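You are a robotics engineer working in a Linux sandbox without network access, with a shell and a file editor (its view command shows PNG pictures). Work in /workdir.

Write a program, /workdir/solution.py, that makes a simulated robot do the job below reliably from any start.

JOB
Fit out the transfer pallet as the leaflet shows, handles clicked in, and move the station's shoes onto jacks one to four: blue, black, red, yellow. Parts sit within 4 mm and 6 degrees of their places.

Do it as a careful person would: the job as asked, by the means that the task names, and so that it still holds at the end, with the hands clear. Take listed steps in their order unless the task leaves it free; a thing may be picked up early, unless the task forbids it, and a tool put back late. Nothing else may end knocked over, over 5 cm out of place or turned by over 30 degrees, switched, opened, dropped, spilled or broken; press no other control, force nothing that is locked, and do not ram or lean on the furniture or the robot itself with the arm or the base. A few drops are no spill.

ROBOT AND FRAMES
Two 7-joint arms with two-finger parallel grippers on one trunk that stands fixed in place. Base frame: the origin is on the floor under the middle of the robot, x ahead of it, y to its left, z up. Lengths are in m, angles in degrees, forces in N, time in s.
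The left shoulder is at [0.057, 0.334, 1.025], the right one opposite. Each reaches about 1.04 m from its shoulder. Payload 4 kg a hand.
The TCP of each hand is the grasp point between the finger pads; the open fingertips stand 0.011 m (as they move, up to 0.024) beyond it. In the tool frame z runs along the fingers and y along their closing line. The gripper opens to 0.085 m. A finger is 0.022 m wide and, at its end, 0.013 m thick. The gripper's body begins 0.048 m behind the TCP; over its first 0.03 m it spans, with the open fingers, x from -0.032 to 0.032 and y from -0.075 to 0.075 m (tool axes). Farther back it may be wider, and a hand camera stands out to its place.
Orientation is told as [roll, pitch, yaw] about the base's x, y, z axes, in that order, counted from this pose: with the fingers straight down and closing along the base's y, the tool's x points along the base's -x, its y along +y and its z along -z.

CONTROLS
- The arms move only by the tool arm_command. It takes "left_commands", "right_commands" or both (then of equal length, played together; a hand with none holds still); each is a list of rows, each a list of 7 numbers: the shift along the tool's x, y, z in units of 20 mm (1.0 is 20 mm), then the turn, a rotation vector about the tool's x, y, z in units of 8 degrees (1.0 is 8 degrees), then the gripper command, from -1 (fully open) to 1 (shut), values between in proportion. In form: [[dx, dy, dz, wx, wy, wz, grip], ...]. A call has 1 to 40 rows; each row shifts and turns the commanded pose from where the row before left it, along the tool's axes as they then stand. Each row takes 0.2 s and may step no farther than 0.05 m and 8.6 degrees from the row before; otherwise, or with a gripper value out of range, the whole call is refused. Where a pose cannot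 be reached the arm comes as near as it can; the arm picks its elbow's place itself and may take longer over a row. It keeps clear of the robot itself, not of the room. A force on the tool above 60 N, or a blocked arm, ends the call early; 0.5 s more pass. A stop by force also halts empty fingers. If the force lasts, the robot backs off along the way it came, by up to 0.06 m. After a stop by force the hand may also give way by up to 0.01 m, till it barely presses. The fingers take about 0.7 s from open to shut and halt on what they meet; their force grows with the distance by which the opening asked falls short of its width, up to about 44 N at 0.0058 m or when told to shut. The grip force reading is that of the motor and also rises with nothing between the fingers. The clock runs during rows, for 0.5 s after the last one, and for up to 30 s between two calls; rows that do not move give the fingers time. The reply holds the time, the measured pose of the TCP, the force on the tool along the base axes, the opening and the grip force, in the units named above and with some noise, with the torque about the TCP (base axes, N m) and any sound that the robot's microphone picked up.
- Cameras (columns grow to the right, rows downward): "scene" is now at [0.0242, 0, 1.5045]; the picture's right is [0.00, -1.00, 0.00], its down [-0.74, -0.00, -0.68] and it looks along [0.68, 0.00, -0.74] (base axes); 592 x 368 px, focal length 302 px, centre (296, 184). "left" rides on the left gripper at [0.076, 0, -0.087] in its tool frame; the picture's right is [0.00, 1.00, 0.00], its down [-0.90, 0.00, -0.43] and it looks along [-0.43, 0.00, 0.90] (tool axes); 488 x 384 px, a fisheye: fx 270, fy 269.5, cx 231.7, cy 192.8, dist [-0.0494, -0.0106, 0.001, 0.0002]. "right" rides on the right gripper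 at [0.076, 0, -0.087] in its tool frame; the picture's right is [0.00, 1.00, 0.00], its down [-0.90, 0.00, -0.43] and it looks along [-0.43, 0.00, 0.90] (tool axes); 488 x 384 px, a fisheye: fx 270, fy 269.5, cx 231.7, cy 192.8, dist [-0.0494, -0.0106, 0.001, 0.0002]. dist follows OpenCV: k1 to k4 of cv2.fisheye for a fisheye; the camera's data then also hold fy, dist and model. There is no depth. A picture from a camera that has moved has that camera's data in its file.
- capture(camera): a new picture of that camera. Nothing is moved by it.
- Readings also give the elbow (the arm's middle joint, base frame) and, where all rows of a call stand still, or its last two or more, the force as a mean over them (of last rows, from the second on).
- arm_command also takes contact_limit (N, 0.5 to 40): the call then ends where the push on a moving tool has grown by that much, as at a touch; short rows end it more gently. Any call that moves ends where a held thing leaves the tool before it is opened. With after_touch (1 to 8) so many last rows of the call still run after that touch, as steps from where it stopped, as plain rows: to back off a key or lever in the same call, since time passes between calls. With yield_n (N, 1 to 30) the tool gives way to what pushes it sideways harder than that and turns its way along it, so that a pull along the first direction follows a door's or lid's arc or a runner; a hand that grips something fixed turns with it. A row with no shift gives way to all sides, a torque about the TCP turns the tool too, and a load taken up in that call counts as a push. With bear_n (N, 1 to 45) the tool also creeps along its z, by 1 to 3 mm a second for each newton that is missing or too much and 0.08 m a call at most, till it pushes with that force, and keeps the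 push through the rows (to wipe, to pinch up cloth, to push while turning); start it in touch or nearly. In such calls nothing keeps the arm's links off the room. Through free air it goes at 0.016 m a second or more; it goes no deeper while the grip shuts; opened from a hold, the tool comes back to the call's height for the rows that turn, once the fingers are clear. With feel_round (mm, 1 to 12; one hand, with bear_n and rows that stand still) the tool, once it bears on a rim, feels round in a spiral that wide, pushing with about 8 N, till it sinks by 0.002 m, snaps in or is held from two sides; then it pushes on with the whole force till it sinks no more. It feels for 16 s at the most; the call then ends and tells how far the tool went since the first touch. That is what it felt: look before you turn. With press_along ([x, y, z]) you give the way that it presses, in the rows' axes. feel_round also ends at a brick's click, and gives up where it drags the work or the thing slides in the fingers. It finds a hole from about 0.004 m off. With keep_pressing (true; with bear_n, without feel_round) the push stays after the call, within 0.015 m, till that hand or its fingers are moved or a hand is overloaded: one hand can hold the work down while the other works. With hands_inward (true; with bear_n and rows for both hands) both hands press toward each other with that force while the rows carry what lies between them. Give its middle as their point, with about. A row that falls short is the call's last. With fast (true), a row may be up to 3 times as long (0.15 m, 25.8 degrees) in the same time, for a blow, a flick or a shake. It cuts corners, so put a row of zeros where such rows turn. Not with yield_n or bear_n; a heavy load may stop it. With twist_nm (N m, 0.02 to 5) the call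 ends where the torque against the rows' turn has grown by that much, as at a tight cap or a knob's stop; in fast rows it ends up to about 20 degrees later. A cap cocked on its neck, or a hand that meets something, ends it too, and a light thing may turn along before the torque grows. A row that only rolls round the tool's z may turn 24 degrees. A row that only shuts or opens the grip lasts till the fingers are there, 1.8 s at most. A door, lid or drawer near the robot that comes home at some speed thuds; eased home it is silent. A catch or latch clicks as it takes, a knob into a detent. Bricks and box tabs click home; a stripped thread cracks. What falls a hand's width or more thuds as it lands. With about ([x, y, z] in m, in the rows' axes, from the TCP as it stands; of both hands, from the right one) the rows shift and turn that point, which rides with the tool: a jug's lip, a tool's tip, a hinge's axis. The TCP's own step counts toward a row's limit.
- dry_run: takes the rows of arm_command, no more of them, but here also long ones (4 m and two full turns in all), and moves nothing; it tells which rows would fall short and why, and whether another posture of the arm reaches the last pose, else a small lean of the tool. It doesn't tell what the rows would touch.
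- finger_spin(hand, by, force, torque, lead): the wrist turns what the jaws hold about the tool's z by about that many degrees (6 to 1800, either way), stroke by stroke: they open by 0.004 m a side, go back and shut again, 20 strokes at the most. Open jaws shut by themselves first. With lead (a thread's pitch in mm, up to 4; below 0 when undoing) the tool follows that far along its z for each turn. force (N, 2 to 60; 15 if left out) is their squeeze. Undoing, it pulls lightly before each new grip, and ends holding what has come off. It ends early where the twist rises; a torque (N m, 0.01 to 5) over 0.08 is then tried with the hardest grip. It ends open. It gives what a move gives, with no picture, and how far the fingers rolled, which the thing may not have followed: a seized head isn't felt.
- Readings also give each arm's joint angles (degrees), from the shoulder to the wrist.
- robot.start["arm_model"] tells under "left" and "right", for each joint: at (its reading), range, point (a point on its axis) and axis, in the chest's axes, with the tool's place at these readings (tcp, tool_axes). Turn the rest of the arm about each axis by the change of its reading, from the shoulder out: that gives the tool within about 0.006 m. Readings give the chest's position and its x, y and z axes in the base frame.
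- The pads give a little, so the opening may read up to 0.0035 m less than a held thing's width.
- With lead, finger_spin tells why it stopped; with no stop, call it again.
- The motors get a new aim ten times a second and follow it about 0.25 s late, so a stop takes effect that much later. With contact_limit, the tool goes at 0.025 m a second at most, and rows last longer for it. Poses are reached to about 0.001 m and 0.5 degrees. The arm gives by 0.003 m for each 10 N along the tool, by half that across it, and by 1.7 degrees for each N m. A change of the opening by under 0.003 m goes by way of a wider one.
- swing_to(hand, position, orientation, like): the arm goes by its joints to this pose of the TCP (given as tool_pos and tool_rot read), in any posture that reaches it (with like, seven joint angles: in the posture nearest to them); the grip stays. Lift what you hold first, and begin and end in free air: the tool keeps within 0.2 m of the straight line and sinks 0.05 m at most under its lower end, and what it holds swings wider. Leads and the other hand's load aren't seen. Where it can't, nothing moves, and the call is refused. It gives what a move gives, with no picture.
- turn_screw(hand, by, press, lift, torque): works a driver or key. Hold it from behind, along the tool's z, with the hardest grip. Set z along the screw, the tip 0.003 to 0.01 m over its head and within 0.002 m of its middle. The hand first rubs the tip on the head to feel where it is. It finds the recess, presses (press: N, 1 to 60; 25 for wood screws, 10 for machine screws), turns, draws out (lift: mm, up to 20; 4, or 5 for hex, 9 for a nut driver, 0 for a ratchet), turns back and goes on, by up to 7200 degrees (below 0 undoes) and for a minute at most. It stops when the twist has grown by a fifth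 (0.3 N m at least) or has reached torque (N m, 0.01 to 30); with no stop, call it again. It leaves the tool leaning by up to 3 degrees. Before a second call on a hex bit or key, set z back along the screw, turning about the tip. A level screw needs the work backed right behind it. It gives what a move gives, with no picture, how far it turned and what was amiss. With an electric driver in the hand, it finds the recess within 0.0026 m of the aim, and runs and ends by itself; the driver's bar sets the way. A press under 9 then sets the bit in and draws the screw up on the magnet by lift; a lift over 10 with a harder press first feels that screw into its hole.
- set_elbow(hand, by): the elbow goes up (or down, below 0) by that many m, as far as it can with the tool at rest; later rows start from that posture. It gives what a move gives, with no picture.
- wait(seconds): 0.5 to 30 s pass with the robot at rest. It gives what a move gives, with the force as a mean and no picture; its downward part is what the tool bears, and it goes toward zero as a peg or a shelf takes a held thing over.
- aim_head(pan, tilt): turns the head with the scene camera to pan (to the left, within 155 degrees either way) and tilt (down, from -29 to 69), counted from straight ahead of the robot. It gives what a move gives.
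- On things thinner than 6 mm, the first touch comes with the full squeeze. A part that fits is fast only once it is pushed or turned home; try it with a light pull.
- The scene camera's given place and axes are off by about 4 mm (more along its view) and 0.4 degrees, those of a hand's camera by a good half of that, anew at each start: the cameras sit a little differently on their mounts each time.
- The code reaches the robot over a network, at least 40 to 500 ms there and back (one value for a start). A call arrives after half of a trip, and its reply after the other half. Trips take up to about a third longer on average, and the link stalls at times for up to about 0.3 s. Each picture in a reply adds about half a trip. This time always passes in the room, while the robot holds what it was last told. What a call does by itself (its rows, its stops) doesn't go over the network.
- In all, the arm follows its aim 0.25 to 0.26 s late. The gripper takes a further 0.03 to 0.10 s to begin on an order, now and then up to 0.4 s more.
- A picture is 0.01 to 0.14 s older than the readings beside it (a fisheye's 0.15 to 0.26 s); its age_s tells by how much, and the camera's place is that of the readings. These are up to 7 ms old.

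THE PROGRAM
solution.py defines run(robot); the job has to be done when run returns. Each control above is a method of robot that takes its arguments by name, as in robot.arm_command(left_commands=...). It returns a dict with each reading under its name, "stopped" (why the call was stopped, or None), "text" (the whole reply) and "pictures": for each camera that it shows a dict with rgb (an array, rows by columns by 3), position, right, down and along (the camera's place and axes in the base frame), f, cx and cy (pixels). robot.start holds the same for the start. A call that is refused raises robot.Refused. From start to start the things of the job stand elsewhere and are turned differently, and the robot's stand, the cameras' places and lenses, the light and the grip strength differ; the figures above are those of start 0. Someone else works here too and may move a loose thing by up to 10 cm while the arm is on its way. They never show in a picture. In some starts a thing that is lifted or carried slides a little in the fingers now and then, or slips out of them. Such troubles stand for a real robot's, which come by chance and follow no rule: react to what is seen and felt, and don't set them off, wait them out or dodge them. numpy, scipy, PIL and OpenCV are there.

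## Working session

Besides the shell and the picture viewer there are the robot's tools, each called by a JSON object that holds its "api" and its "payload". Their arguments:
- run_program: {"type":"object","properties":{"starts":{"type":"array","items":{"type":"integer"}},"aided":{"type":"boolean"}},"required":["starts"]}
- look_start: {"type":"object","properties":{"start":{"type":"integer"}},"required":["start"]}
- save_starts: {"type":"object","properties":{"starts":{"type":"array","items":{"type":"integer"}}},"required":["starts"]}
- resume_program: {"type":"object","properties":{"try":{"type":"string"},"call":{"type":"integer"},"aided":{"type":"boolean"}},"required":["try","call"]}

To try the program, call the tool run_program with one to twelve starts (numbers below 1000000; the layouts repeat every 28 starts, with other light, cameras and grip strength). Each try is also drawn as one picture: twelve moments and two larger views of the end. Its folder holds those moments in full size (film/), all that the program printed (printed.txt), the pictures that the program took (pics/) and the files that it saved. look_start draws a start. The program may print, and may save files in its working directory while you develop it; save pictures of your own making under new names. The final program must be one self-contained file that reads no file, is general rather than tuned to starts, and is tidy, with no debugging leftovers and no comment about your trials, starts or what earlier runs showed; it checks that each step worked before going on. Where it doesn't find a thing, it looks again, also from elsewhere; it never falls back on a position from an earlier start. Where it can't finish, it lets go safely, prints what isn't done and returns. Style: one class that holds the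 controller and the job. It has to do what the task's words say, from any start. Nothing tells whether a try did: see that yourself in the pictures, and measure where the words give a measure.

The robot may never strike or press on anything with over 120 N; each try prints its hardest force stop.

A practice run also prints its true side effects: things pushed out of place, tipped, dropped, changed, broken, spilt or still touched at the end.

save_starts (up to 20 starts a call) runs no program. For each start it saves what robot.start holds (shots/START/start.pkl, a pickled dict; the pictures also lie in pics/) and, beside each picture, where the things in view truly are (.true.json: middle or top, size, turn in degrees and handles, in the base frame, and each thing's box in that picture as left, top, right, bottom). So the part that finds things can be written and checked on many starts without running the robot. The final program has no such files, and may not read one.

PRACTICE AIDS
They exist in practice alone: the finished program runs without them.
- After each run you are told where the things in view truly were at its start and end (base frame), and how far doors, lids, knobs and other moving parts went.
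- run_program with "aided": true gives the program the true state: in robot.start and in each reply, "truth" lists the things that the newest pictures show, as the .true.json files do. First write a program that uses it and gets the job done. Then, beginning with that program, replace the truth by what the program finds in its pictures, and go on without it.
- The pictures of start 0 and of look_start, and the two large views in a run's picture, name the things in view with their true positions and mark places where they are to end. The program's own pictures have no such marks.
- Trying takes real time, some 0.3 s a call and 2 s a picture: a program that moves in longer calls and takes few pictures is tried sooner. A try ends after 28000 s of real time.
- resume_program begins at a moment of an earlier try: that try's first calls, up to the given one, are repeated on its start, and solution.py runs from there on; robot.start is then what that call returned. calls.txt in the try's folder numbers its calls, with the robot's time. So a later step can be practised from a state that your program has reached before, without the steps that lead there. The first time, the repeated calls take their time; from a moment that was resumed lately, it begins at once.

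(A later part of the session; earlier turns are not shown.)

```bash
cd /workdir && cat src/35_find.py
```

```text
# ---------------------------------------------------------------- searching the bench

TELLTALES = {'shoe': ('red', 'yellow', 'blue', 'white', 'mint'), 'handle': ('orange',), 'rest': ('green',), 'post': ('steel', 'navy')}
SURE, STILL, PLAIN = 0.52, 0.46, 0.72     # least quality of a find; least match of a known thing; a match beyond doubt
CELL = 0.005
PLAN = np.stack(np.meshgrid(np.arange(0.2, 1.4, CELL), np.arange(-1.1, 1.1, CELL), [0.0], indexing='ij'), axis=-1)[:, :, 0]


def plan_cells(points):
    """Where points lie in maps of the room as seen from above."""
    index = ((points[..., :2] - PLAN[0, 0, :2]) / CELL + 0.5).astype(int)
    return index[..., 0].clip(0, PLAN.shape[0] - 1), index[..., 1].clip(0, PLAN.shape[1] - 1)


def bench_map(views, height):
    """How far each cell of the plan lies inside the outline of the wooden top."""
    wood = np.zeros(PLAN.shape[:2], np.uint8)
    for view in views:
        cells = cells_of(view, carry(inverse(view.frame), PLAN + UP * height))
        wood |= (view.colours[PAINTS.index('wood')].ravel()[cells] > 200) & view.valid.ravel()[cells]
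    _, labels, sizes, _ = cv2.connectedComponentsWithStats(cv2.morphologyEx(wood, cv2.MORPH_OPEN, np.ones((3, 3))))
    top = (labels == 1 + sizes[1:, cv2.CC_STAT_AREA].argmax()).astype(np.uint8)
    cv2.fillConvexPoly(top, cv2.convexHull(cv2.findNonZero(top)), 1)
    return CELL * (cv2.distanceTransform(top, cv2.DIST_L2, 3) - cv2.distanceTransform(1 - top, cv2.DIST_L2, 3))


def nearest_views(views, point, count=5):
    """The closest views that show the neighbourhood of a point."""
    around = point + 0.02 * WAYS[:75:5]
    showing = [view for view in views if in_sight(view, around).mean() > 0.3]
    return sorted(showing, key=lambda view: np.linalg.norm(view.frame[:3, 3] - point))[:count]


def judged(views, shape, frame, agreeing):
    """A pose, how much of the thing shows, how well colours and edges match, and how sure a find it would be."""
    like, covered = resemblance(views, shape, frame)
    gained = evidence(views, shape, frame[None])[0] / (covered + 0.1)
    return SimpleNamespace(frame=frame, covered=covered, like=like, agreeing=agreeing, match=0.5 * like + 0.5 * agreeing,
                           quality=0.25 * like + 0.25 * gained + 0.5 * agreeing)


def merit_of(found):
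    return found.quality * min(found.covered, 4) ** 0.3


def refine(views, shape, start, reaches=(8, 6, 4, 3, 2, 2)):
    """Fits a resting thing near a pose, and sets it exactly upright if its edges allow that."""
    frame, agreeing = fit(views, shape, start, leeway(6, 6, 6, 8, 8, 8), reaches=reaches)
    if frame[2, 2] > 0.94:
        straight = pose(carry(frame, shape.middle), turn('z', heading(frame))) @ pose(-shape.middle)
        straight, share = fit(views, shape, straight, leeway(3, 3, 3, 0.01, 0.01, 5), reaches=(5, 3, 2, 2))
        if share > agreeing - 0.06:
            frame, agreeing = straight, share
    return judged(views, shape, frame, agreeing)


def follow(views, shape, start, errors, axes=None):
    """Refits a thing in close views."""
    return judged(views, shape, *fit(views, shape, start, errors, axes, reaches=(14, 9, 6, 4, 3, 2, 2)))


def track(views, shape, start, errors, axes=None):
    """Follows a thing; where that fits poorly, other starts within its leeway are tried too."""
    axes = pose(carry(start, shape.middle)) if axes is None else axes
    best = follow(views, shape, start, errors, axes)
    if best.match < PLAIN:
        twists = np.random.default_rng(0).normal(size=(1500, 6)) * errors * 1.5
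        starts = axes @ pose(twists[:, :3], spin(twists[:, 3:])) @ inverse(axes) @ start
        likely = starts[np.argsort(-evidence(views, shape, starts))[:4]]
        other = max((follow(views, shape, frame, errors, axes) for frame in likely), key=merit_of)
        best = other if other.match > best.match + 0.05 and merit_of(other) > merit_of(best) else best
    return best


def find_fixture(views, shape, telltale, height, nearest, farthest):
    """A level thing that faces the robot, with its origin at a height and between two distances ahead."""
    def merit(frames):
        return evidence(views, shape, frames)

    def fitted(frame):
        seen = judged(views, shape, *fit(views, shape, frame, leeway(20, 20, 0.2, 0.01, 0.01, 4), reaches=(12, 8, 5, 3, 2)))
        seen.quality *= 0.5 + 0.5 * resemblance(views, shape, seen.frame, [telltale])[0]
        return seen

    places = list(product(np.arange(nearest, farthest, 0.02), np.arange(-0.65, 0.65, 0.03), [height]))
    starts = pose(np.array(places)[:, None], turn('z', np.arange(-20, 21, 10))).reshape(-1, 4, 4)
    starts, found = starts[np.argsort(-merit(starts))], []
    while len(starts) and len(found) < 6:
        close = np.linalg.norm(starts[:, :3, 3] - starts[0, :3, 3], axis=1) < 0.12
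        found.append(fitted(climb(merit, starts[close][:12], shape.middle, leeway(10, 15, 0, 0, 0, 3), rounds=(12, 6, 4, 2, 1, 1))[0]))
        starts = starts[~close]
    for sideways, angle in ((0, 4), (20, 0), (0, 7), (10, 2), (10, -2)):
        best = max(found, key=merit_of).frame
        found += [fitted(best @ pose((0, side * sideways * MM, 0), turn('z', side * angle))) for side in (1, -1)]
    return max(found, key=merit_of)


def find_near(views, shape, point, paint, bench):
    """The best pose, in any attitude, of a thing that shows a paint at about that point."""
    own = shape.probe_paints == PAINTS.index('leather' if paint in SHOE_ORDER else paint)
    outline = shape.vertices[thinned(shape.vertices, 30)]

    def merit(frames):
        lowest = carry(frames, outline)[..., 2].min(axis=1) - bench
        return evidence(views, shape, frames) - len(views) * (ramp(lowest, 0, -0.03) + 0.3 * ramp(lowest, 0.025, 0.15))

    starts = pose(point, ATTITUDES) @ pose(-shape.probes[own].mean(axis=0))
    resting = shifted(starts, UP * (bench - carry(starts, outline)[..., 2].min(axis=1))[:, None])
    spread = 3 + 80 * shape.radius
    frames = climb(merit, np.r_[starts[::2], resting], shape.middle, leeway(spread, spread, spread, 9, 9, 9))
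    return max((refine(views, shape, frame) for frame in frames), key=merit_of)
```

```bash
cd /workdir && cat src/40_arm.py src/45_grips.py
```

```text
# ---------------------------------------------------------------- the arms

HANDS = ('left', 'right')
OTHER = {'left': 'right', 'right': 'left'}
SIDE = {'left': 1, 'right': -1}
FINGERS_DOWN = np.diag([-1.0, 1.0, -1.0])       # the tool's axes when its orientation reads zero
UPPER_ARM, FOREARM, WRIST, REACH = 0.4208, 0.3143, 0.310, 0.718


def shoulder(hand):
    return np.array([0.059, 0.334 * SIDE[hand], 1.025])


def angle_about(axis, a, b):
    return np.degrees(np.arctan2((np.cross(a, b) * axis).sum(axis=-1), (a * b).sum(axis=-1)))


def posture(hand, tools):
    """With the elbow up: the wrist's distance from the shoulder, and its roll, bend and twist in degrees."""
    pointer = tools[..., :3, 2]
    out = tools[..., :3, 3] - WRIST * pointer - shoulder(hand)
    distance = np.linalg.norm(out, axis=-1, keepdims=True)
    side = unit(np.cross(UP, out))
    along = (distance ** 2 + UPPER_ARM ** 2 - FOREARM ** 2) / (2 * distance)
    elbow = along * unit(out) + np.sqrt(np.maximum(UPPER_ARM ** 2 - along ** 2, 0)) * np.cross(unit(out), side)
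    forearm = unit(out - elbow)
    hinge = unit(np.cross(forearm, pointer))
    return (distance[..., 0], angle_about(forearm, side, hinge), angle_about(hinge, forearm, pointer),
            angle_about(pointer, hinge, -tools[..., :3, 1]))


def strain(hand, tools):
    """How awkward tool poses are for an arm; infinite where it cannot take them."""
    distance, roll, bend, twist = posture(hand, tools)
    cost = (ramp(distance, 0.66, REACH) ** 2 + ramp(distance, 0.45, 0.3) + ramp(bend, 90, 110) + ramp(bend, 30, 10)
            + ramp(np.abs(roll), 60, 120) + (twist / 160) ** 2)
    able = (distance < REACH) & (distance > 0.3) & (bend < 110) & (bend > 10) & (np.abs(roll) < 120) & (np.abs(twist) < 160)
    return np.where(able, cost, np.inf)


def within_reach(hand, tool):
    """The pose, drawn level toward the shoulder if it lies too far out."""
    out = tool[:3, 3] - WRIST * tool[:3, 2] - shoulder(hand)
    excess = np.linalg.norm(out[:2]) - np.sqrt(max((REACH + 0.004) ** 2 - out[2] ** 2, 0))
    return shifted(tool, -max(excess, 0) * unit(out * (1, 1, 0)))


def sweep(start, goal, extra=0.0, stride=0.035):
    """Poses a row apart along a straight line; the tool's z takes its shortest arc, extra adds whole turns about it."""
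    axis = unit(np.cross(start[:3, 2], goal[:3, 2]))
    swing = axis * np.arccos(np.clip(start[:3, 2] @ goal[:3, 2], -1, 1))
    twist = angle_about(goal[:3, 2], spin(swing) @ start[:3, 0], goal[:3, 0]) + extra
    count = 1 + int(max(apart(start, goal)[0] / stride, np.hypot(np.degrees(np.linalg.norm(swing)), twist) / min(7.5, 800 * stride)))
    shares = np.arange(1, count + 1) / count
    return pose(start[:3, 3] + shares[:, None] * (goal - start)[:3, 3],
                spin(shares[:, None] * swing) @ start[:3, :3] @ turn('z', shares * twist))


def through(*stops, stride=0.035):
    """Poses a row apart from the first stop, which is left out, through all others."""
    return np.concatenate([sweep(start, goal, stride=stride) for start, goal in zip(stops, stops[1:])])


def course(hand, start, goal, twist, stride):
    """The way between two tool poses that suits the arm best, given the wrist's twist now: straight, or by an easy pose."""
    def trouble(path):
        distance, roll, bend, twists = posture(hand, path)
        twists = np.unwrap(np.r_[twist, twists], period=360)[1:]
        return len(path) + 10 * (ramp(distance, 0.34, 0.28) + ramp(bend, 105, 120) + ramp(bend, 15, 0) + ramp(np.abs(roll), 115, 150)
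                                 + 10 * ramp(np.abs(twists), 163, 200)).sum()

    paths = [sweep(start, goal, extra, stride) for extra in (0, -360, 360)]
    middle = (start[:3, 3] + goal[:3, 3]) / 2
    for tilt, share in product((15, 40), (0.2, 0.5, 0.8)):
        easy = pose(middle, pointing(tilt, bearing(hand, middle), share * twist + (1 - share) * posture(hand, goal)[3]))
        paths.append(through(start, easy, goal, stride=stride))
    return min(paths, key=trouble)


def bearing(hand, point):
    return np.degrees(np.arctan2(point[1] - shoulder(hand)[1], point[0] - shoulder(hand)[0]))


def home(hand):
    """Out to the side, clear of the other arm and of the head's view."""
    return pose((0.5, 0.62 * SIDE[hand], 1.02), pointing(20, 30 * SIDE[hand]))


def looking_at(point, rotation, distance):
    """The tool pose that has the point a little above the middle of its camera's picture, clear of the fingers."""
    return pose(point, rotation) @ inverse(pose(carry(CAMERA, (0, -0.08 * distance, distance))))


def vantages(hand, point, distance, floor, seed):
    """Tool poses above a floor that look at a point from all sorts of sides, the easiest first."""
    chance = np.random.default_rng(seed)
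    rotations = pointing(chance.uniform(5, 70, 600), bearing(hand, point) + chance.uniform(-80, 80, 600), chance.uniform(-100, 100, 600))
    tools = looking_at(point, rotations, distance)
    lowest = carry(tools, hand_shape(85).skin)[..., 2].min(axis=1)
    tools = shifted(tools, (tools @ CAMERA)[:, :3, 2] * (np.maximum(floor - lowest, 0) / (tools @ CAMERA)[:, 2, 2])[:, None])
    effort = strain(hand, tools) + 8 * np.linalg.norm(tools[:, :3, 3] - point, axis=1)
    return tools[np.argsort(effort)[:np.isfinite(effort).sum()]]


def unlike(hand, tools, count):
    """So many tool poses that differ as much as may be, in the order of the wrist's twist."""
    chosen = tools[thinned(np.c_[2 * (tools @ CAMERA)[:, :3, 2], tools[:, :3, 1]], count)] if len(tools) else tools
    return chosen[np.argsort(posture(hand, chosen)[3])]

# ---------------------------------------------------------------- grips

# Where a part may be pinched: a point (mm), the axis along which the fingers close, and a cost for that place.
SITES = {
    'handle': [((0, 0, 53.5), 'y', 0), ((-22, 0, 53.5), 'y', 1), ((22, 0, 53.5), 'y', 1),
               ((-18, 0, 53.5), 'z', 0.3), ((18, 0, 53.5), 'z', 0.3), ((-40, 0, 20), 'x', 1.5), ((40, 0, 20), 'x', 1.5)],
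    'post': [((0, 0, 47), 'y', 0), ((0, 0, 44.5), 'x', 0.6), ((0, 0, 18), 'y', 0.3), ((0, 0, 18), 'x', 0.4)],
    'rest': [((0, 0, 84), 'x', 0), ((0, 0, 92), 'y', 0.2), ((0, 0, 62), 'x', 0.2), ((0, 0, 62), 'y', 0.2),
             ((0, 0, 25), 'x', 0.4), ((0, 0, 25), 'y', 0.4)],
    'shoe': [((-19, 0, 65), 'y', 0), ((-6, 0, 66), 'y', 0), ((-30, 0, 64), 'y', 0), ((-92, 0, 73), 'y', 0),
             ((-14, 0, 14), 'y', 1.0), ((-96, 2, 68), 'z', 0)]}
SHOE_SAG = ((-120, -95, -75, -55, -35, -20, -8, 10), (3.5, 2, 2.5, 3, 0.8, 0, 0.4, 1.5))     # cost by the x (mm) at which the pads touch a shoe
CLOSING = {'x': turn('z', 90), 'y': np.eye(3), 'z': turn('x', 90)}
DEPTHS = ((18, 0), (10, 0.1), (3, 0.5), (-3, 1.0))      # fingertips beyond the site (mm), and the cost of so shallow a grip
SLACKS = ((0.026, 0), (0.016, 0.2), (0.010, 0.6), (0.006, 0.7))     # opening beyond the part's width, and the cost of so little
APPROACH = 0.07
FIELD_CORNER, FIELD_CELL, FIELD_SIZE = np.array([-0.076, 0.0, -0.40], np.float32), 0.002, (104, 56, 230)


@lru_cache(maxsize=None)
def hand_field(opening):
    """Distances (mm) from the space that the hand sweeps on its way in, over a grid on one side of the tool frame.
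    They count less toward the wrist, whose place is less exact than that of the fingers."""
    grid = FIELD_CORNER + np.moveaxis(np.indices(FIELD_SIZE, np.float32), 0, -1) * np.float32(FIELD_CELL)
    field = np.full(FIELD_SIZE, 25, np.float32)
    for frame, half in zip(*hand_blocks(opening)):
        extent = np.abs(frame[:3, :3]) @ half + 0.033
        low, high = (((frame[:3, 3] + side * extent - FIELD_CORNER) / FIELD_CELL).astype(int).clip(0) for side in (-1, 1))
        near = tuple(map(slice, low, high + 1))
        outside = np.maximum(np.abs(carry(inverse(frame), grid[near])) - half, 0)
        field[near] = np.minimum(field[near], np.linalg.norm(outside, axis=-1) / MM - 8 * ramp(grid[near][..., 2], -0.07, -0.2))
    cells = 2 * round(APPROACH / FIELD_CELL / 2)
    field = minimum_filter1d(field, cells + 1, axis=2, mode='nearest', origin=-cells // 2)
    field[:, :, 0] = 25
    return field.clip(0).round().astype(np.uint8)


def whole(opening):
    """An opening in mm, rounded to one of a few steps."""
    return np.minimum(4 * np.round(np.asarray(opening) / MM / 4), WIDEST / MM).astype(int)


def room(tools, openings, points):
    """For each tool pose and opening, the least distance (m) between the points and the hand on its way in."""
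    gaps = np.zeros(len(tools))
    for k, (frame, opening) in enumerate(zip(inverse(tools).astype(np.float32), whole(openings))):
        local = carry(frame, points)
        local[:, 1] = np.abs(local[:, 1])
        cells = ((local - FIELD_CORNER) / np.float32(FIELD_CELL) + 0.5).astype(np.int32)
        gaps[k] = hand_field(opening).take(np.ravel_multi_index(cells.T, FIELD_SIZE, mode='clip')).min(initial=25) * MM
    return gaps


def pinched(points):
    """Width and middle of what lies between the pads, given its skin in the tool frame, and how many of its points
    touch a pad; none count if the two contacts lie so far aslant that it would twist out."""
    between = points[(np.abs(points[:, 0]) < 0.011) & (points[:, 2] < 0) & (points[:, 2] > -0.036) & (np.abs(points[:, 1]) < 0.042)]
    if len(between) < 6:
        return 0.0, np.zeros(3), 0
    low, high = between[:, 1].min(), between[:, 1].max()
    one, other = between[between[:, 1] < low + 0.002], between[between[:, 1] > high - 0.002]
    opposed = np.linalg.norm(one[:, None, ::2] - other[:, ::2], axis=2).min() < 0.003 + 0.25 * (high - low)
    middle = (one.mean(axis=0) + other.mean(axis=0)) / 2 * (1, 0, 1) + (0, (high + low) / 2, 0)
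    return high - low, middle, opposed * min(len(one), len(other))


def rough_sites(kind, shape):
    """Places all over a part, for when it lies so that none of the usual ones is free."""
    points = [shape.skin[np.linalg.norm(shape.skin - seed, axis=1) < 0.025].mean(axis=0) for seed in shape.skin[thinned(shape.skin, 14)]]
    closings = [*CLOSING.values(), *(turn('x', roll) for roll in (30, 60, 120, 150) if kind == 'shoe')]
    return [(point, closing, np.linalg.norm(point - shape.skin.mean(axis=0)) / 0.025) for point, closing in product(points, closings)]


@lru_cache(maxsize=None)
def grips_of(kind, rough=False):
    """All ways to hold a part: the tool's pose in the part's frame, the width held, and a cost."""
    shape = shape_of('leather' if kind == 'shoe' else kind)
    sites = [(np.multiply(point, MM), CLOSING[axis], cost) for point, axis, cost in SITES[kind]]
    sites += rough_sites(kind, shape) if rough else []
    skews = (0, -12, 12) if rough else (0, -8, 8) if kind == 'shoe' else (0,)
    frames, widths, costs = [], [], []
    for (point, closing, cost), angle, skew, (depth, shallow) in product(sites, range(0, 360, 15 + 9 * rough), skews, DEPTHS[rough:]):
        tips = pose(point, closing @ turn('YX', angle, skew)) @ pose((0, 0, depth * MM))
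        if point[0] < -0.06 and abs(tips[0, 2]) > 0.72:       # taken end on, a shoe's tapering toe squeezes out
            continue
        width, middle, touching = pinched(carry(inverse(tips), shape.skin))
        tool = tips @ pose((0, middle[1], -fingertip(width)))
        sag = np.interp(carry(tips, middle)[0] / MM, *SHOE_SAG) if kind == 'shoe' else 0
        if touching * shape.grain ** 2 > 30 and width < 0.072 and room(tool[None], [width + 0.012], shape.skin)[0] >= 0.003:
            frames += [tool, tool @ pose(rotation=turn('z', 180))]
            widths += [width] * 2
            costs += [cost + sag + shallow + abs(skew) / 5 + 0.8 * ramp(touching * shape.grain ** 2, 200, 30)] * 2
    return SimpleNamespace(frames=np.array(frames), widths=np.array(widths), costs=np.array(costs), margin=0.002 if rough else 0.004)


def rate(grips, frame, obstacles, bench, wanted=True, release=False):
    """What it costs each hand to grip a part that rests at a pose, or to release it there, and the best opening for each grip."""
    tools, margin = frame @ grips.frames, min(grips.margin, 0.002) if release else grips.margin
    costs = np.array([strain(hand, tools) for hand in HANDS]) + 0.25 * (np.degrees(np.arccos(-tools[:, 2, 2].clip(-1, 1))) / 45) ** 2
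    usable = np.flatnonzero((np.isfinite(costs) & wanted).any(axis=0))
    lowest = np.array([carry(tools[k], hand_shape(whole(grips.widths[k]).item()).skin)[:, 2].min() for k in usable]) - bench
    usable, lowest = usable[lowest > grips.margin - 0.003], lowest[lowest > grips.margin - 0.003]
    obstacles = obstacles[np.linalg.norm(obstacles - frame[:3, 3], axis=1) < 0.32]
    crowding, openings = np.full(len(tools), np.inf), np.zeros(len(tools))
    for slack, price in SLACKS[:3 + release]:
        todo = crowding[usable] > price + 0.1
        opening = whole(grips.widths[usable[todo]] + slack) * MM
        gaps = room(tools[usable[todo]], opening, obstacles)
        cost = np.where(gaps >= margin, price + 3 * ramp(gaps, 0.014, 0.002) ** 2 + 0.5 * ramp(lowest[todo], 0.005, 0), np.inf)
        better = cost < crowding[usable[todo]]
        crowding[usable[todo][better]], openings[usable[todo][better]] = cost[better], opening[better]
    return costs + crowding, openings


def alike(frames, frame, distance=0.012, degrees=20):
    return ((np.linalg.norm(frames[..., :3, 3] - frame[:3, 3], axis=-1) < distance)
            & ((frames[..., :3, :3] * frame[:3, :3]).sum(axis=(-1, -2)) > 1 + 2 * np.cos(np.radians(degrees))))


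def varied(grips, costs, count=70):
    """Indices of the cheapest grips, leaving out those much like a cheaper one."""
    left, chosen = np.argsort(costs)[:np.isfinite(costs).sum()], []
    while len(left) and len(chosen) < count:
        chosen.append(left[0])
        left = left[~alike(grips.frames[left], grips.frames[left[0]])]
    return np.array(chosen, int)


def reaching_over(hand, tools):
    """How awkward tool poses are for an arm that has to keep to its own side of the other."""
    own_side = -SIDE[hand] * tools[..., 1, 2]
    return np.where(own_side > 0.15, strain(hand, tools) + 2 * ramp(own_side, 0.6, 0.15) + 4 * ramp(tools[..., 2, 2], -0.3, 0.5), np.inf)


def meeting(giver, shape, point, given, given_costs, taken, taken_costs):
    """The cheapest way to pass a part from hand to hand at a point: its cost, both grips' indices and the part's pose."""
    spots = pose(point, ATTITUDES) @ pose(-shape.middle)

    def gaps(moving, some, standing, one):
        skin = carry(standing.frames[one], hand_shape(whole(standing.widths[one]).item()).skin)
        return room(moving.frames[some], moving.widths[some] + SLACKS[0][0], skin)

    gives, takes = varied(given, given_costs), varied(taken, taken_costs)
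    best = (np.inf, 0, 0, None)
    if len(gives) and len(takes):
        gap = np.minimum([gaps(taken, takes, given, g) for g in gives], np.transpose([gaps(given, gives, taken, t) for t in takes]))
        pairs = np.where(gap > 0.005 + given.margin, 3 * ramp(gap, 0.025, 0.008), np.inf) + given_costs[gives, None] + taken_costs[takes]
        taking = reaching_over(OTHER[giver], spots @ taken.frames[takes, None])
        for g, costs, giving in zip(gives, pairs, reaching_over(giver, spots @ given.frames[gives, None])):
            totals = costs[:, None] + 0.5 * (giving + taking)
            t, spot = np.unravel_index(totals.argmin(), totals.shape)
            best = min(best, (totals[t, spot], g, takes[t], spots[spot]), key=lambda option: option[0])
    return best
```

```bash
cd /workdir && cat src/50_job.py
```

```text
# ---------------------------------------------------------------- the job

PLACES = [(name, pose(np.multiply(point, MM))) for name, point in (
    *(('handle', (0, y, -SOCKET_DEPTH)) for y in (HANDLE_Y, -HANDLE_Y)),
    *(('post', (POST_X, y, -SOCKET_DEPTH)) for y in BAYS),
    *(('rest', (REST_X, y, -SOCKET_DEPTH)) for y in BAYS),
    *((colour, (POST_X, y, PLATE_TOP - SOCKET_DEPTH)) for colour, y in zip(SHOE_ORDER, BAYS)))]
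JACKS = [pose(np.multiply((POST_X, y, PLATE_TOP - STATION_SINK), MM)) for y in BAYS]
FIXTURES = {'station': ('slate', STATION_HEIGHT, -0.1, 0.1), 'rack': ('slate', RACK_HEIGHT, -0.26, -0.1),
            'leaflet': ('paper', 0, 0.1, 0.34)}     # telltale paint, height of the origin, range of x from the pallet's
HALF_TURN = pose(rotation=turn('z', 180))
DETOUR, HAND_OVER, LAST_RESORT = 3.0, 3.5, 40.0
MOST_MOVES, MOST_SEARCHES, MOST_SETBACKS = 14, 4, 30


def kind_of(name):
    return 'shoe' if name in SHOE_ORDER else name


def seats(name, frame):
    """The poses in which a part fills a place."""
    return [frame] if name in SHOE_ORDER else [frame, frame @ HALF_TURN]


def sits(part, frame, distance=0.004, degrees=6):
    """Whether a part's middle and axes are those of a place."""
    middle = pose(part.shape.middle)
    return part.frame is not None and alike(np.array(seats(part.name, frame)) @ middle, part.frame @ middle, distance, degrees).any()


def missing(part, seen, bar=STILL):
    """Whether a part matches too poorly to be there; each false alarm about it lowers the bar."""
    return seen.match < bar - 0.1 * part.alarms


def cheapest(plans):
    return min(plans, key=lambda plan: plan.cost, default=SimpleNamespace(cost=np.inf))


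class Job:
    """The controller and the job. A step that goes wrong raises RuntimeError; the next step starts from what is then known."""

    def __init__(self, robot):
        self.robot, self.reply = robot, robot.start
        self.aim = {hand: self.measured(hand) for hand in HANDS}
        self.opening = dict.fromkeys(HANDS, WIDEST)
        self.gains = {camera: np.ones(3, np.float32) for camera in (*HANDS, 'scene')}
        self.mounts = {camera: pose() for camera in self.gains}
        self.fixtures, self.bench, self.inland = {}, BENCH_HEIGHT, None
        self.parts = [SimpleNamespace(name=name, kind=kind_of(name), shape=shape_of(name), frame=None, last=None, hunch=None, hand=None,
                                      grip=None, hold=None, seeming=None, bar=0.0, unsure=False, width=0.0, clicked=False, errand=None,
                                      moves=0, misses=0, presses=0, searches=0, alarms=0, shunned=[]) for name, _ in PLACES]
        self.phantoms = []
        self.pictures, self.setbacks, self.chance = 0, 0, np.random.default_rng(0)

    def run(self):
        checked = False
        for _ in range(200):
            try:
                if self.inland is None:
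                    self.survey()
                elif self.step():
                    checked = False
                elif checked:
                    break
                else:
                    self.check()
                    checked = True
            except (RuntimeError, self.robot.Refused) as setback:
                print('Setback:', setback)
                self.setbacks += 1
                if self.setbacks > (3 if self.inland is None else MOST_SETBACKS):
                    break
        self.finish()

    def step(self):
        """Does the next thing that there is to do; False if there is none."""
        held = [part for part in self.parts if part.hand]
        lost = [part for part in self.parts if part.frame is None and part.searches < MOST_SEARCHES]
        unclicked = [part for part, (name, place) in product(self.parts, PLACES) if part.name == name == 'handle' and not part.clicked
                     and part.presses < 2 and sits(part, self.on_pallet(place), 0.009, 8)]
        if held:
            self.deliver(held[0])
        elif lost:
            self.search(lost[0])
        elif unclicked:
            self.press(unclicked[0])
        elif pairs := self.next_pairs():
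            self.fetch(*self.choose(pairs))
        else:
            return False
        return True

    def finish(self):
        for hand in HANDS:
            try:
                if part := self.load(hand):
                    self.abandon(part)
                self.travel(hand, home(hand))
            except (RuntimeError, self.robot.Refused) as setback:
                print('Setback:', setback)
        undone = [f'{name} at {frame[1, 3] / MM:.0f} mm from the middle' for name, frame in PLACES
                  if self.inland is None or not self.filler(name, frame)]
        print('Not done: ' + '; '.join(undone) if undone else 'The pallet is fitted out.')

    # ------------------------------------------------------------ what goes where

    def on_pallet(self, frame):
        return self.fixtures['pallet'].frame @ frame

    def filler(self, name, place):
        """The part that fills a place on the pallet."""
        return next((part for part in self.parts if part.name == name and not part.hand and sits(part, self.on_pallet(place))
                     and (part.clicked or name != 'handle')), None)

    def loose_parts(self):
        done = [id(self.filler(name, place)) for name, place in PLACES]
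        return [part for part in self.parts if part.frame is not None and id(part) not in done]

    def next_pairs(self):
        """Parts and places of the leaflet's first step that is not done, paired from left to right."""
        for name in dict.fromkeys(name for name, _ in PLACES):
            places = [place for own, place in PLACES if own == name and not self.filler(own, place)]
            parts = [part for part in self.loose_parts() if part.name == name and (part.moves < MOST_MOVES or part.hand)]
            if name in SHOE_ORDER:
                places = [place for place in places if all(self.filler(own, under) for own, under in PLACES
                                                           if own in ('post', 'rest') and under[1, 3] == place[1, 3])]
            if parts and places:
                return list(zip(sorted(parts, key=lambda part: -(part.last if part.hand else part.frame)[1, 3]), places))
        return []

    def goals(self, part, place):
        depth = (18 if part.kind == 'shoe' else SOCKET_DEPTH) * MM
        return [SimpleNamespace(frame=self.on_pallet(seat), local=seat, base='pallet', depth=depth) for seat in seats(part.name, place)]

    def in_the_way(self, part, place):
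        """Loose parts that lie where this one is to go."""
        column = cKDTree(np.concatenate([carry(shifted(self.on_pallet(place), UP * up), part.shape.skin) for up in (0, 0.02, 0.04)]))
        return [other for other in self.loose_parts() if other is not part and column.query(carry(other.frame, other.shape.skin))[0].min() < 0.004]

    def choose(self, pairs):
        """The part to fetch next and its plan: one of this step or, if none can go, one that keeps them from going."""
        plans = []
        for part, place in pairs:
            part = next((other for other in self.in_the_way(part, place) if other.name == part.name and other.moves < MOST_MOVES), part)
            plans.append(cheapest([] if self.in_the_way(part, place) else [self.plan(part, self.goals(part, place))]))
            plans[-1].part, plans[-1].place = part, place
            if plans[-1].cost < DETOUR:
                break
        best = cheapest(plans)
        part, place = best.part, best.place
        if best.cost > 4 * DETOUR:
            spots = np.array([part.frame[:3, 3], self.on_pallet(place)[:3, 3]])
            blocking = self.in_the_way(part, place)
            near = [other for other in self.loose_parts() if other is not part and np.linalg.norm(other.frame[:3, 3] - spots, axis=1).min() < 0.16]
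            for other in blocking or near:
                if other.moves < MOST_MOVES and (blocking or self.plan(part, self.goals(part, place), other).cost < best.cost - 2 * DETOUR):
                    aside = self.plan(other, [], clear_of=spots)
                    if blocking or aside.cost < max(best.cost, LAST_RESORT):
                        other.errand = ([], spots)
                        return other, aside
        part.errand = (self.goals(part, place), None)
        return part, best

    # ------------------------------------------------------------ planning

    def things(self, *without):
        return [thing for thing in (*self.fixtures.values(), *self.parts)
                if thing.frame is not None and not any(thing is other for other in without)]

    def obstacles(self, *without):
        points = np.concatenate([carry(thing.frame, thing.shape.skin) for thing in self.things(*without)])
        return points[points[:, 2] > self.bench + MM].astype(np.float32)

    def whim(self, size=None):
        """Random costs that grow with the setbacks since the last success, so that what fails is not simply repeated."""
        return self.chance.uniform(0, np.clip(1.5 * (self.setbacks - 1), 0, 6), size)

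    def prices(self, part, catalog):
        """What each grip costs in each hand; those that have failed cost more."""
        prices = catalog.costs + self.whim((2, len(catalog.costs)))
        for hand, frame in part.shunned:
            prices[HANDS.index(hand)] += 4 * alike(catalog.frames, frame)
        return prices

    def meeting_point(self):
        return np.r_[self.fixtures['pallet'].frame[0, 3] - 0.11, 0, self.bench + 0.16]

    def plan(self, part, goals, ignored=None, clear_of=None):
        """The cheapest first leg of a part's way to a goal: there at once, to a place to take it up anew, or to the other hand.
        Failing all that, any grip that lifts it."""
        obstacles, catalog = self.obstacles(part, ignored), grips_of(part.kind)
        prices = self.prices(part, catalog)
        if part.hand:
            actual = inverse(part.hold)
            grips = SimpleNamespace(frames=(part.grip if alike(actual, part.grip, 0.004, 4) else actual)[None], widths=np.array([part.width]), margin=0.001)
            costs, openings = np.where(np.array(HANDS) == part.hand, 0, np.inf)[:, None], [0.0]
        else:
            grips = catalog
            costs, openings = rate(catalog, part.frame, obstacles, self.bench)
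            costs += prices

        def grip(chosen, k, opening):
            return SimpleNamespace(frame=chosen.frames[k], width=chosen.widths[k], opening=opening)

        def carried(target, afterwards):
            there, releases = rate(grips, target.frame, obstacles, self.bench, np.isfinite(costs), True)
            side, k = np.unravel_index((costs + there).argmin(), costs.shape)
            return SimpleNamespace(cost=(costs + there)[side, k] + afterwards + self.whim(), hand=HANDS[side], grip=grip(grips, k, openings[k]),
                                   target=target, release=releases[k], taking=None)

        best = cheapest([carried(goal, 0) for goal in goals])
        if best.cost > DETOUR + 1 and np.isfinite(costs).any():
            finishing = prices + np.min([rate(catalog, goal.frame, obstacles, self.bench, release=True)[0] for goal in goals], axis=0) if goals else 0 * prices
            onward = finishing if goals else finishing + np.inf
            for park in self.parks(part, obstacles, clear_of):
                there = rate(catalog, park.frame, obstacles, self.bench)[0]
                passing = (there + prices).min() + 2 * HAND_OVER + 2 * part.moves
                afterwards = DETOUR + park.price + min((there + finishing).min(), passing, LAST_RESORT)
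                best, onward = cheapest([best, carried(park, afterwards)]), np.minimum(onward, prices + there + afterwards)
            for side, hand in enumerate(HANDS):
                if costs[side].min() + HAND_OVER + onward[1 - side].min() < best.cost:
                    cost, k, taken, spot = meeting(hand, part.shape, self.meeting_point(), grips, costs[side], catalog, onward[1 - side])
                    taking = grip(catalog, taken, min(catalog.widths[taken] + SLACKS[0][0], WIDEST))
                    best = cheapest([best, SimpleNamespace(cost=cost + HAND_OVER + self.whim(), hand=hand, grip=grip(grips, k, openings[k]),
                                                           target=spot, taking=taking)])
        if best.cost > LAST_RESORT and not part.hand:
            rough = grips_of(part.kind, True)
            costs, openings = rate(rough, part.frame, obstacles, self.bench)
            costs += self.prices(part, rough)
            side, k = np.unravel_index(costs.argmin(), costs.shape)
            best = cheapest([best, SimpleNamespace(cost=costs[side, k] + 2 * LAST_RESORT, hand=HANDS[side], grip=grip(rough, k, openings[k]))])
        return best

    def parks(self, part, obstacles, clear_of):
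        """Where a part can wait: a shoe on a free jack of the station, any part on a free spot of the bench, or where it was."""
        tree = cKDTree(obstacles)
        resting = part.last if part.hand else part.frame
        returning = part.hand and resting[2, 2] > 0.9999 and clear_of is None
        parks = [SimpleNamespace(frame=resting, base=None, depth=0.018, price=LAST_RESORT)] if returning else []
        if part.kind == 'shoe':
            station = self.fixtures['station'].frame
            parks += [SimpleNamespace(frame=station @ jack, local=jack, base='station', depth=0.018, price=0) for jack in JACKS
                      if not any(sits(other, station @ jack, 0.05, 180) for other in self.parts if not other.hand)]
        stance = np.eye(3) if part.kind in ('post', 'rest') else resting[:3, :3]
        if part.kind == 'handle' and stance[2, 2] > 0.9 or part.kind == 'shoe' and stance[2, 2] > 0.95:
            return parks
        spots = PLAN[::2, ::4][self.inland[::2, ::4] > 0.04] + UP * self.bench
        prices = 2 * ramp(self.inland[plan_cells(spots)], 0.13, 0.04) + 2 * ramp(tree.query(spots + UP * 0.09, distance_upper_bound=0.1)[0], 0.1, 0.03)
        if clear_of is not None:
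            prices += 20 * ramp(np.linalg.norm(spots[:, None] - clear_of, axis=2).min(axis=1), 0.2, 0.1)
        ranks = prices + 4 * np.abs(spots[:, 1]) + 8 * ramp(spots[:, 0], 0.65, 1.0)
        outline, chosen = part.shape.probes - part.shape.middle, []
        for k in np.argsort(ranks)[:1500]:
            if len(chosen) < 4 and all(np.linalg.norm(spots[k] - spot) > 0.06 for spot in chosen):
                turns = turn('z', np.arange(0, 180, 45) * (2 if part.kind == 'shoe' else 1)) @ stance
                frames = pose(spots[k] - UP * ((part.shape.vertices - part.shape.middle) @ stance[2]).min(), turns)
                free = tree.query(carry(frames, outline), distance_upper_bound=0.02)[0].min(axis=1) > 0.012
                price = prices[k] + (0 if part.kind in ('post', 'rest') else DETOUR)
                parks += [SimpleNamespace(frame=frame @ pose(-part.shape.middle), base=None, depth=0.0, price=price) for frame in frames[free]]
                chosen += [spots[k]] * bool(free.any())
        return parks
```

```bash
cd /workdir && sed -n 1,310p src/55_job.py
```

```text
    # ------------------------------------------------------------ moving

    def measured(self, hand):
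        return pose(self.reply[hand + '_tool_pos'], turn('xyz', *self.reply[hand + '_tool_rot']) @ FINGERS_DOWN)

    def width(self, hand):
        return self.reply[hand + '_gripper_width']

    def force(self, hand):
        return np.array(self.reply[hand + '_wrist_force'])

    def load(self, hand):
        return next((part for part in self.parts if part.hand == hand), None)

    def set_aim(self, hand, tool):
        self.aim[hand] = tool
        if part := self.load(hand):
            part.frame = tool @ part.hold

    def take(self, reply):
        self.reply = reply
        self.listen(reply)

    def listen(self, reply):
        """A snap or a pop comes from the handle that is nearest to a hand."""
        snap, pop = reply['text'].rfind('snap'), reply['text'].rfind('pop')
        handles = [part for part in self.parts if part.kind == 'handle' and part.frame is not None]
        if snap != pop and handles:
            min(handles, key=lambda part: min(apart(part.frame, tool)[0] for tool in self.aim.values())).clicked = snap > pop

    def pause(self):
        self.take(self.robot.wait(seconds=0.5))

    def send(self, hand, poses, **limits):
        """Takes a hand through poses that lie a row apart; False if it was stopped on the way."""
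        for first in range(0, len(poses), 40):
            chunk = poses[first:first + 40]
            steps = inverse(np.r_[self.aim[hand][None], chunk[:-1]]) @ chunk
            rows = np.c_[steps[:, :3, 3] / 0.02, np.degrees(spin_of(steps[:, :3, :3])) / 8,
                         np.full(len(chunk), 1 - 2 * self.opening[hand] / WIDEST)]
            self.take(self.robot.arm_command(**{hand + '_commands': rows.tolist()}, **limits))
            astray = self.reply['stopped'] or 'out of reach' in self.reply['text']
            self.set_aim(hand, self.measured(hand) if astray else chunk[-1])
            self.feel_load(hand)
            if astray:
                return False
        return True

    def feel_load(self, hand):
        part = self.load(hand)
        if part and self.width(hand) < 0.35 * part.width:
            self.lose(part)
            raise RuntimeError(f'the {part.name} has left the {hand} hand')

    def glide(self, hand, goal, stride=0.02, **limits):
        return self.send(hand, sweep(self.aim[hand], goal, stride=stride), **limits)

    def set_opening(self, hand, opening):
        if opening != self.opening[hand]:
            self.opening[hand] = opening
            self.send(hand, np.array([self.aim[hand]] * 2))

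    def relief(self, hand):
        """How high a hand and its load have to pass over each cell of the plan."""
        heights = np.zeros(PLAN.shape[:2], np.float32)
        if self.inland is not None:
            other = OTHER[hand]
            points = np.r_[self.obstacles(self.load(hand)), carry(self.aim[other], hand_shape(85).skin)]
            blind = not self.load(hand) or any(part.frame is None for part in self.parts)
            heights[self.inland > -0.03] = self.bench + (0.11 if blind else 0.005)
            np.maximum.at(heights, plan_cells(points), points[:, 2])
        return cv2.dilate(heights, cv2.getStructuringElement(cv2.MORPH_ELLIPSE, (9, 9))) + 0.022

    def body(self, hand):
        """Points on a hand and on what it holds, in the tool frame."""
        part, skin = self.load(hand), hand_shape(round(self.width(hand) / MM)).skin
        return np.r_[skin, carry(part.hold, part.shape.probes)] if part else skin

    def headroom(self, hand, tools):
        """By how much each tool pose has to be raised to pass over all that is under the hand and its load."""
        points = carry(tools, self.body(hand))
        return (self.relief(hand)[plan_cells(points)] - points[..., 2]).max(axis=-1).clip(0)

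    def travel(self, hand, goal):
        """Up, over all that stands between, and down to a pose."""
        for attempt in range(3):
            if alike(self.aim[hand], goal, 0.004, 2):
                return
            joints = self.reply[hand + '_joint angles']
            if attempt or joints[1] < 0 or abs(joints[2]) > 75 and not self.load(hand):
                self.unwind(hand)
            twist, stride = SIDE[hand] * self.reply[hand + '_joint angles'][6], 0.025 if self.load(hand) else 0.035
            path = np.r_[self.aim[hand][None], course(hand, self.aim[hand], goal, twist, stride)]
            needed = maximum_filter(path[:, 2, 3] + self.headroom(hand, path), 3, mode='nearest')
            path[:, 2, 3] = np.minimum(np.maximum.accumulate(needed), np.maximum.accumulate(needed[::-1])[::-1])
            self.send(hand, through(self.aim[hand], *(within_reach(hand, tool) for tool in path), goal, stride=stride))
        if not alike(self.aim[hand], goal, 0.008, 4):
            raise RuntimeError(f'the {hand} hand did not get where it was sent')

    def unwind(self, hand):
        """Lifts a hand clear and brings its arm back to the posture with the elbow up."""
        self.glide(hand, within_reach(hand, shifted(self.aim[hand], UP * self.headroom(hand, shifted(self.aim[hand], -UP * 0.06)))))
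        tool = self.aim[hand]
        _, roll, bend, twist = posture(hand, tool)
        like = [-SIDE[hand] * bearing(hand, backed(tool, WRIST)[:3, 3]), 35, 0, 80, SIDE[hand] * roll, bend, SIDE[hand] * twist]
        try:
            self.take(self.robot.swing_to(hand=hand, position=tool[:3, 3].tolist(), like=np.array(like).tolist(),
                                          orientation=Rotation.from_matrix(tool[:3, :3] @ FINGERS_DOWN).as_euler('xyz', degrees=True).tolist()))
        except self.robot.Refused:
            self.take(self.robot.set_elbow(hand=hand, by=0.3))
        self.set_aim(hand, self.measured(hand))
        self.feel_load(hand)

    def call_on(self, hand):
        """Gets the other arm out of this one's way."""
        self.travel(OTHER[hand], home(OTHER[hand]))

    def back_off(self, hand, distance=APPROACH):
        self.glide(hand, backed(self.aim[hand], distance), stride=0.01)

    def relax(self, hand, idle):
        """Gives way to what pushes a hand sideways."""
        for _ in range(2):
            self.pause()
            push = (self.force(hand) - idle) * (1, 1, 0)
            if np.linalg.norm(push) < 2.5:
                break
            self.glide(hand, shifted(self.aim[hand], np.clip(0.25 * MM * push, -0.003, 0.003)))

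    # ------------------------------------------------------------ seeing

    def look(self, camera):
        self.pause()
        reply = self.robot.capture(camera=camera)
        self.listen(reply)
        picture = reply['pictures'][camera]
        self.pictures += 1
        view = develop(picture, self.gains[camera])
        self.gains[camera], view.camera = view.gain, camera
        frame = pose(picture['position'], Rotation.from_matrix(np.c_[picture['right'], picture['down'], picture['along']]).as_matrix())
        if camera in HANDS:
            tool = frame @ inverse(CAMERA)
            self.set_aim(camera, pose((tool + self.measured(camera))[:3, 3] / 2, tool[:3, :3]))
            self.feel_load(camera)
            frame = self.aim[camera] @ CAMERA
        view.frame, view.hands = frame @ self.mounts[camera], []
        for hand, tool in self.aim.items():
            elbow = np.array(self.reply[hand + '_elbow'])
            view.hands += [(hand_shape(round(self.width(hand) / MM)), tool), limb(shoulder(hand), elbow), limb(elbow, backed(tool, WRIST)[:3, 3])]
        return expect(view, self.things())

    def render(self, views, *without):
        return [expect(view, self.things(*without)) for view in views]

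    def look_from(self, hand, tools):
        views = []
        for tool in tools:
            self.travel(hand, tool)
            self.set_opening(hand, WIDEST)
            views.append(self.look(hand))
        return views

    def look_round(self, hand, point, count=3):
        self.call_on(hand)
        return self.look_from(hand, unlike(hand, vantages(hand, point, 0.24, self.bench + 0.15, self.pictures)[:130], count))

    def tour(self):
        """Pictures of all that the arms can reach, from the head and from both hands; each tour takes them a little differently."""
        for hand in HANDS:
            self.travel(hand, home(hand))
        views = [self.look('scene')]
        for hand, sideways in (('left', (0.47, 0.15)), ('right', (-0.5, -0.15))):
            points = [(0.59, sideways[0], 0), (0.78, 0.85 * sideways[0], 0), (0.78, 0.7 * sideways[1], 0), (0.59, sideways[1], 0)]
            points = points + UP * (self.bench + 0.02) + np.random.default_rng(self.pictures).uniform(-0.03, 0.03, (4, 3)) * (0.5, 1, 0)
            self.call_on(hand)
            views += self.look_from(hand, [looking_at(point, pointing(tilt), 0.33) for point, tilt in zip(points, (20, 32, 32, 20))])
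        return views

    def survey(self):
        """Finds the pallet, calibrates the cameras on it, then finds all else."""
        views = self.tour()
        pallet = find_fixture(views, shape_of('pallet'), 'yellow', self.bench + PALLET_HEIGHT * MM, 0.55, 0.95)
        if pallet.quality < 0.35:
            raise RuntimeError('the pallet is not in the pictures')
        for hand in HANDS[::-1]:
            views += self.look_round(hand, carry(pallet.frame, (0, 0.07 * SIDE[hand] + 0.07, 0)), 4)
        frame, errors = calibrate(views, shape_of('pallet'), pallet.frame)
        for camera, error in errors.items():
            self.mounts[camera] = self.mounts[camera] @ error
        for view in views:
            view.frame = view.frame @ errors[view.camera]
        self.settle_in(views, frame)

    def settle_in(self, views, frame):
        self.fixtures = {'pallet': SimpleNamespace(shape=shape_of('pallet'), frame=frame)}
        x, self.bench = frame[0, 3], frame[2, 3] - PALLET_HEIGHT * MM
        self.inland = bench_map(views, self.bench)
        for kinds in (['shoe'], TELLTALES):
            for name, (telltale, height, nearest, farthest) in FIXTURES.items():
                wide = self.render(views[:9], self.fixtures.get(name))
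                found = find_fixture(wide, shape_of(name), telltale, self.bench + height * MM, x + nearest, x + farthest)
                self.fixtures[name] = SimpleNamespace(shape=shape_of(name), frame=found.frame)
            self.locate(views, kinds)
        self.refit(views, 'station', leeway(5, 5, 1, 0.01, 0.01, 2))

    def refit(self, views, name, errors):
        """Fits a fixture anew; what stands in it goes with it. False if it does not show where it was."""
        fixture = self.fixtures[name]
        seen = judged(views, fixture.shape, *fit(self.render(views, fixture), fixture.shape, fixture.frame, errors, reaches=(6, 4, 3, 2, 2)))
        if seen.match > STILL:
            for part in [self.filler(*place) for place in PLACES if name == 'pallet']:
                if part:
                    part.frame = seen.frame @ inverse(fixture.frame) @ part.frame
            fixture.frame = seen.frame
        return seen.match > STILL or seen.covered < 0.15

    def lose(self, part):
        if part.hand:
            part.last = shifted(part.frame, UP * (self.bench - part.frame[2, 3]))
        elif part.frame is not None:
            part.last = part.frame
        part.frame, part.hand, part.hunch = None, None, part.last

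    def review(self, views, *without):
        """Checks the resting parts that show well; those that are not where they were count as lost."""
        self.render(views)
        shoes = np.array([place[1, 3] for name, place in PLACES if name in SHOE_ORDER and self.filler(name, place)])
        covered = [self.filler(name, place) for name, place in PLACES if name in ('post', 'rest') and place[1, 3] in shoes]
        for part in self.things(*self.fixtures.values(), *covered, *without):
            close = [view for view in views if np.linalg.norm(view.frame[:3, 3] - part.frame[:3, 3]) < 0.42]
            if close and not part.hand and resemblance(close, part.shape, part.frame)[1] > 0.4:
                seen = judged(close, part.shape, *fit(self.render(close, part), part.shape, part.frame, leeway(2, 2, 2, 1.5, 1.5, 2), reaches=(5, 3, 2)))
                if missing(part, seen):
                    self.lose(part)
                elif len(close) > 2 and seen.match > PLAIN and not sits(part, seen.frame, 0.0035, 5):
                    part.frame = seen.frame
                self.render(close)

    def locate(self, views, kinds=TELLTALES):
        """Finds lost parts in the views: first where they would be expected, then wherever their colours show."""
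        inside = self.inland[::2, ::2] > -0.01
        spots = PLAN[::2, ::2][inside.any(axis=1)][:, inside.any(axis=0)]
        grid = (spots[:, :, None] + UP * (self.bench + np.arange(0.006, 0.15, 0.012))[:, None]).astype(np.float32)
        for kind in kinds:
            shape, tried = shape_of('leather' if kind == 'shoe' else kind), []
            hints = [part.last for part in self.lost(kind) if part.last is not None]
            hints += [self.fixtures['station'].frame @ jack for jack in JACKS if kind == 'shoe']
            for number in range(5):
                names = [part.name for part in self.lost(kind)]
                if not names:
                    break
                self.render(views)
                paints = [paint for paint in TELLTALES[kind] if number and (paint not in SHOE_ORDER or paint in names)]
                seeds = [(paint, seed) for paint in paints for seed in clusters(views, [paint], grid, shape.radius / 0.06, len(names) + 2 * number - 2)]
                for paint, seed in seeds:
                    if all(paint != old or np.linalg.norm(seed - spot) > 0.02 for old, spot in tried) and (close := nearest_views(views, seed)):
                        tried.append((paint, seed))
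                        hints.append(find_near(close, shape, seed, paint, self.bench).frame)
                finds = [refine(close, shape, frame) for frame in hints if (close := nearest_views(views, carry(frame, shape.middle)))]
                hints = [found.frame for found in sorted(finds, key=merit_of, reverse=True) if found.quality > 0.6 * SURE]
                hints = [frame for frame in hints if self.plausible(shape, frame) and not self.adopt(views, kind, shape, frame, SURE + 0.1 * (number < 2))]
            for part, frame in zip(self.lost(kind), hints):
                part.hunch = frame

    def lost(self, kind):
        return [part for part in self.parts if part.kind == kind and part.frame is None]

    def plausible(self, shape, frame):
        """Whether a thing could rest at a pose: on the bench or on something else, and not inside it."""
        points = carry(frame, shape.skin)
        gaps = cKDTree(self.obstacles()).query(points, distance_upper_bound=0.01)[0]
        lowest = points[:, 2].min() - self.bench
        return (self.inland[plan_cells(carry(frame, shape.middle))] > -0.015 and lowest > -0.006
                and min(lowest, gaps.min()) < 0.006 and (gaps < 0.004).mean() < 0.4)

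    def adopt(self, views, kind, shape, frame, bar):
        """Gives a find of some quality to the lost part that it looks like; on the leaflet, or where the fingers have shut on
        nothing, it has to be better."""
        lost = self.lost(kind)
        close = self.render(nearest_views(views, carry(frame, shape.middle))) if lost else []
        if not close:
            return False
        found = refine(close, shape, frame, reaches=(3, 2))
        if kind == 'shoe':
            colour = max(SHOE_ORDER, key=lambda name: resemblance(close, shape_of(name), frame, [name])[0] - 0.15 * (name == 'black'))
            lost = [part for part in lost if part.name == colour]
        decoys = np.concatenate([carry(self.fixtures['leaflet'].frame, shape_of('leaflet').skin), *self.phantoms])
        bar += 0.15 * (cKDTree(decoys).query(carry(frame, shape.probes))[0].min() < 0.015)
        if not lost or found.quality < bar or found.covered < 0.9:
            return False
        part = min(lost, key=lambda part: np.inf if part.last is None else apart(part.last, frame)[0])
        unmoved = part.last is not None and apart(part.last, frame)[0] < 0.004
        part.clicked, part.alarms = part.clicked and unmoved, (part.alarms + 1) * unmoved
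        part.frame, part.searches = self.grounded(found.frame), 0
        return True

    def grounded(self, frame):
        """The pose, at the exact height of the bench, a socket or a jack if it stands upright about that high."""
        floors = np.array([0, RACK_HEIGHT - SOCKET_DEPTH, PALLET_HEIGHT - SOCKET_DEPTH, STATION_HEIGHT + PLATE_TOP - STATION_SINK,
                           PALLET_HEIGHT + PLATE_TOP - SOCKET_DEPTH]) * MM
        on_rack = (np.abs(carry(inverse(self.fixtures['rack'].frame), frame[:3, 3])[:2]) < (0.025, 0.39)).all()
        drops = frame[2, 3] - self.bench - (floors[1:2] if on_rack else np.delete(floors, 1))
        drop = drops[np.abs(drops).argmin()]
        return shifted(frame, -UP * drop) if frame[2, 2] > 0.9999 and abs(drop) < 0.004 else frame

    def search(self, part):
        """Looks for a part where it was last or where something like it has shown and, if that has failed, everywhere."""
        part.searches += 1
        if part.hunch is None or part.searches % 2 == 0:
            views = self.tour()
```

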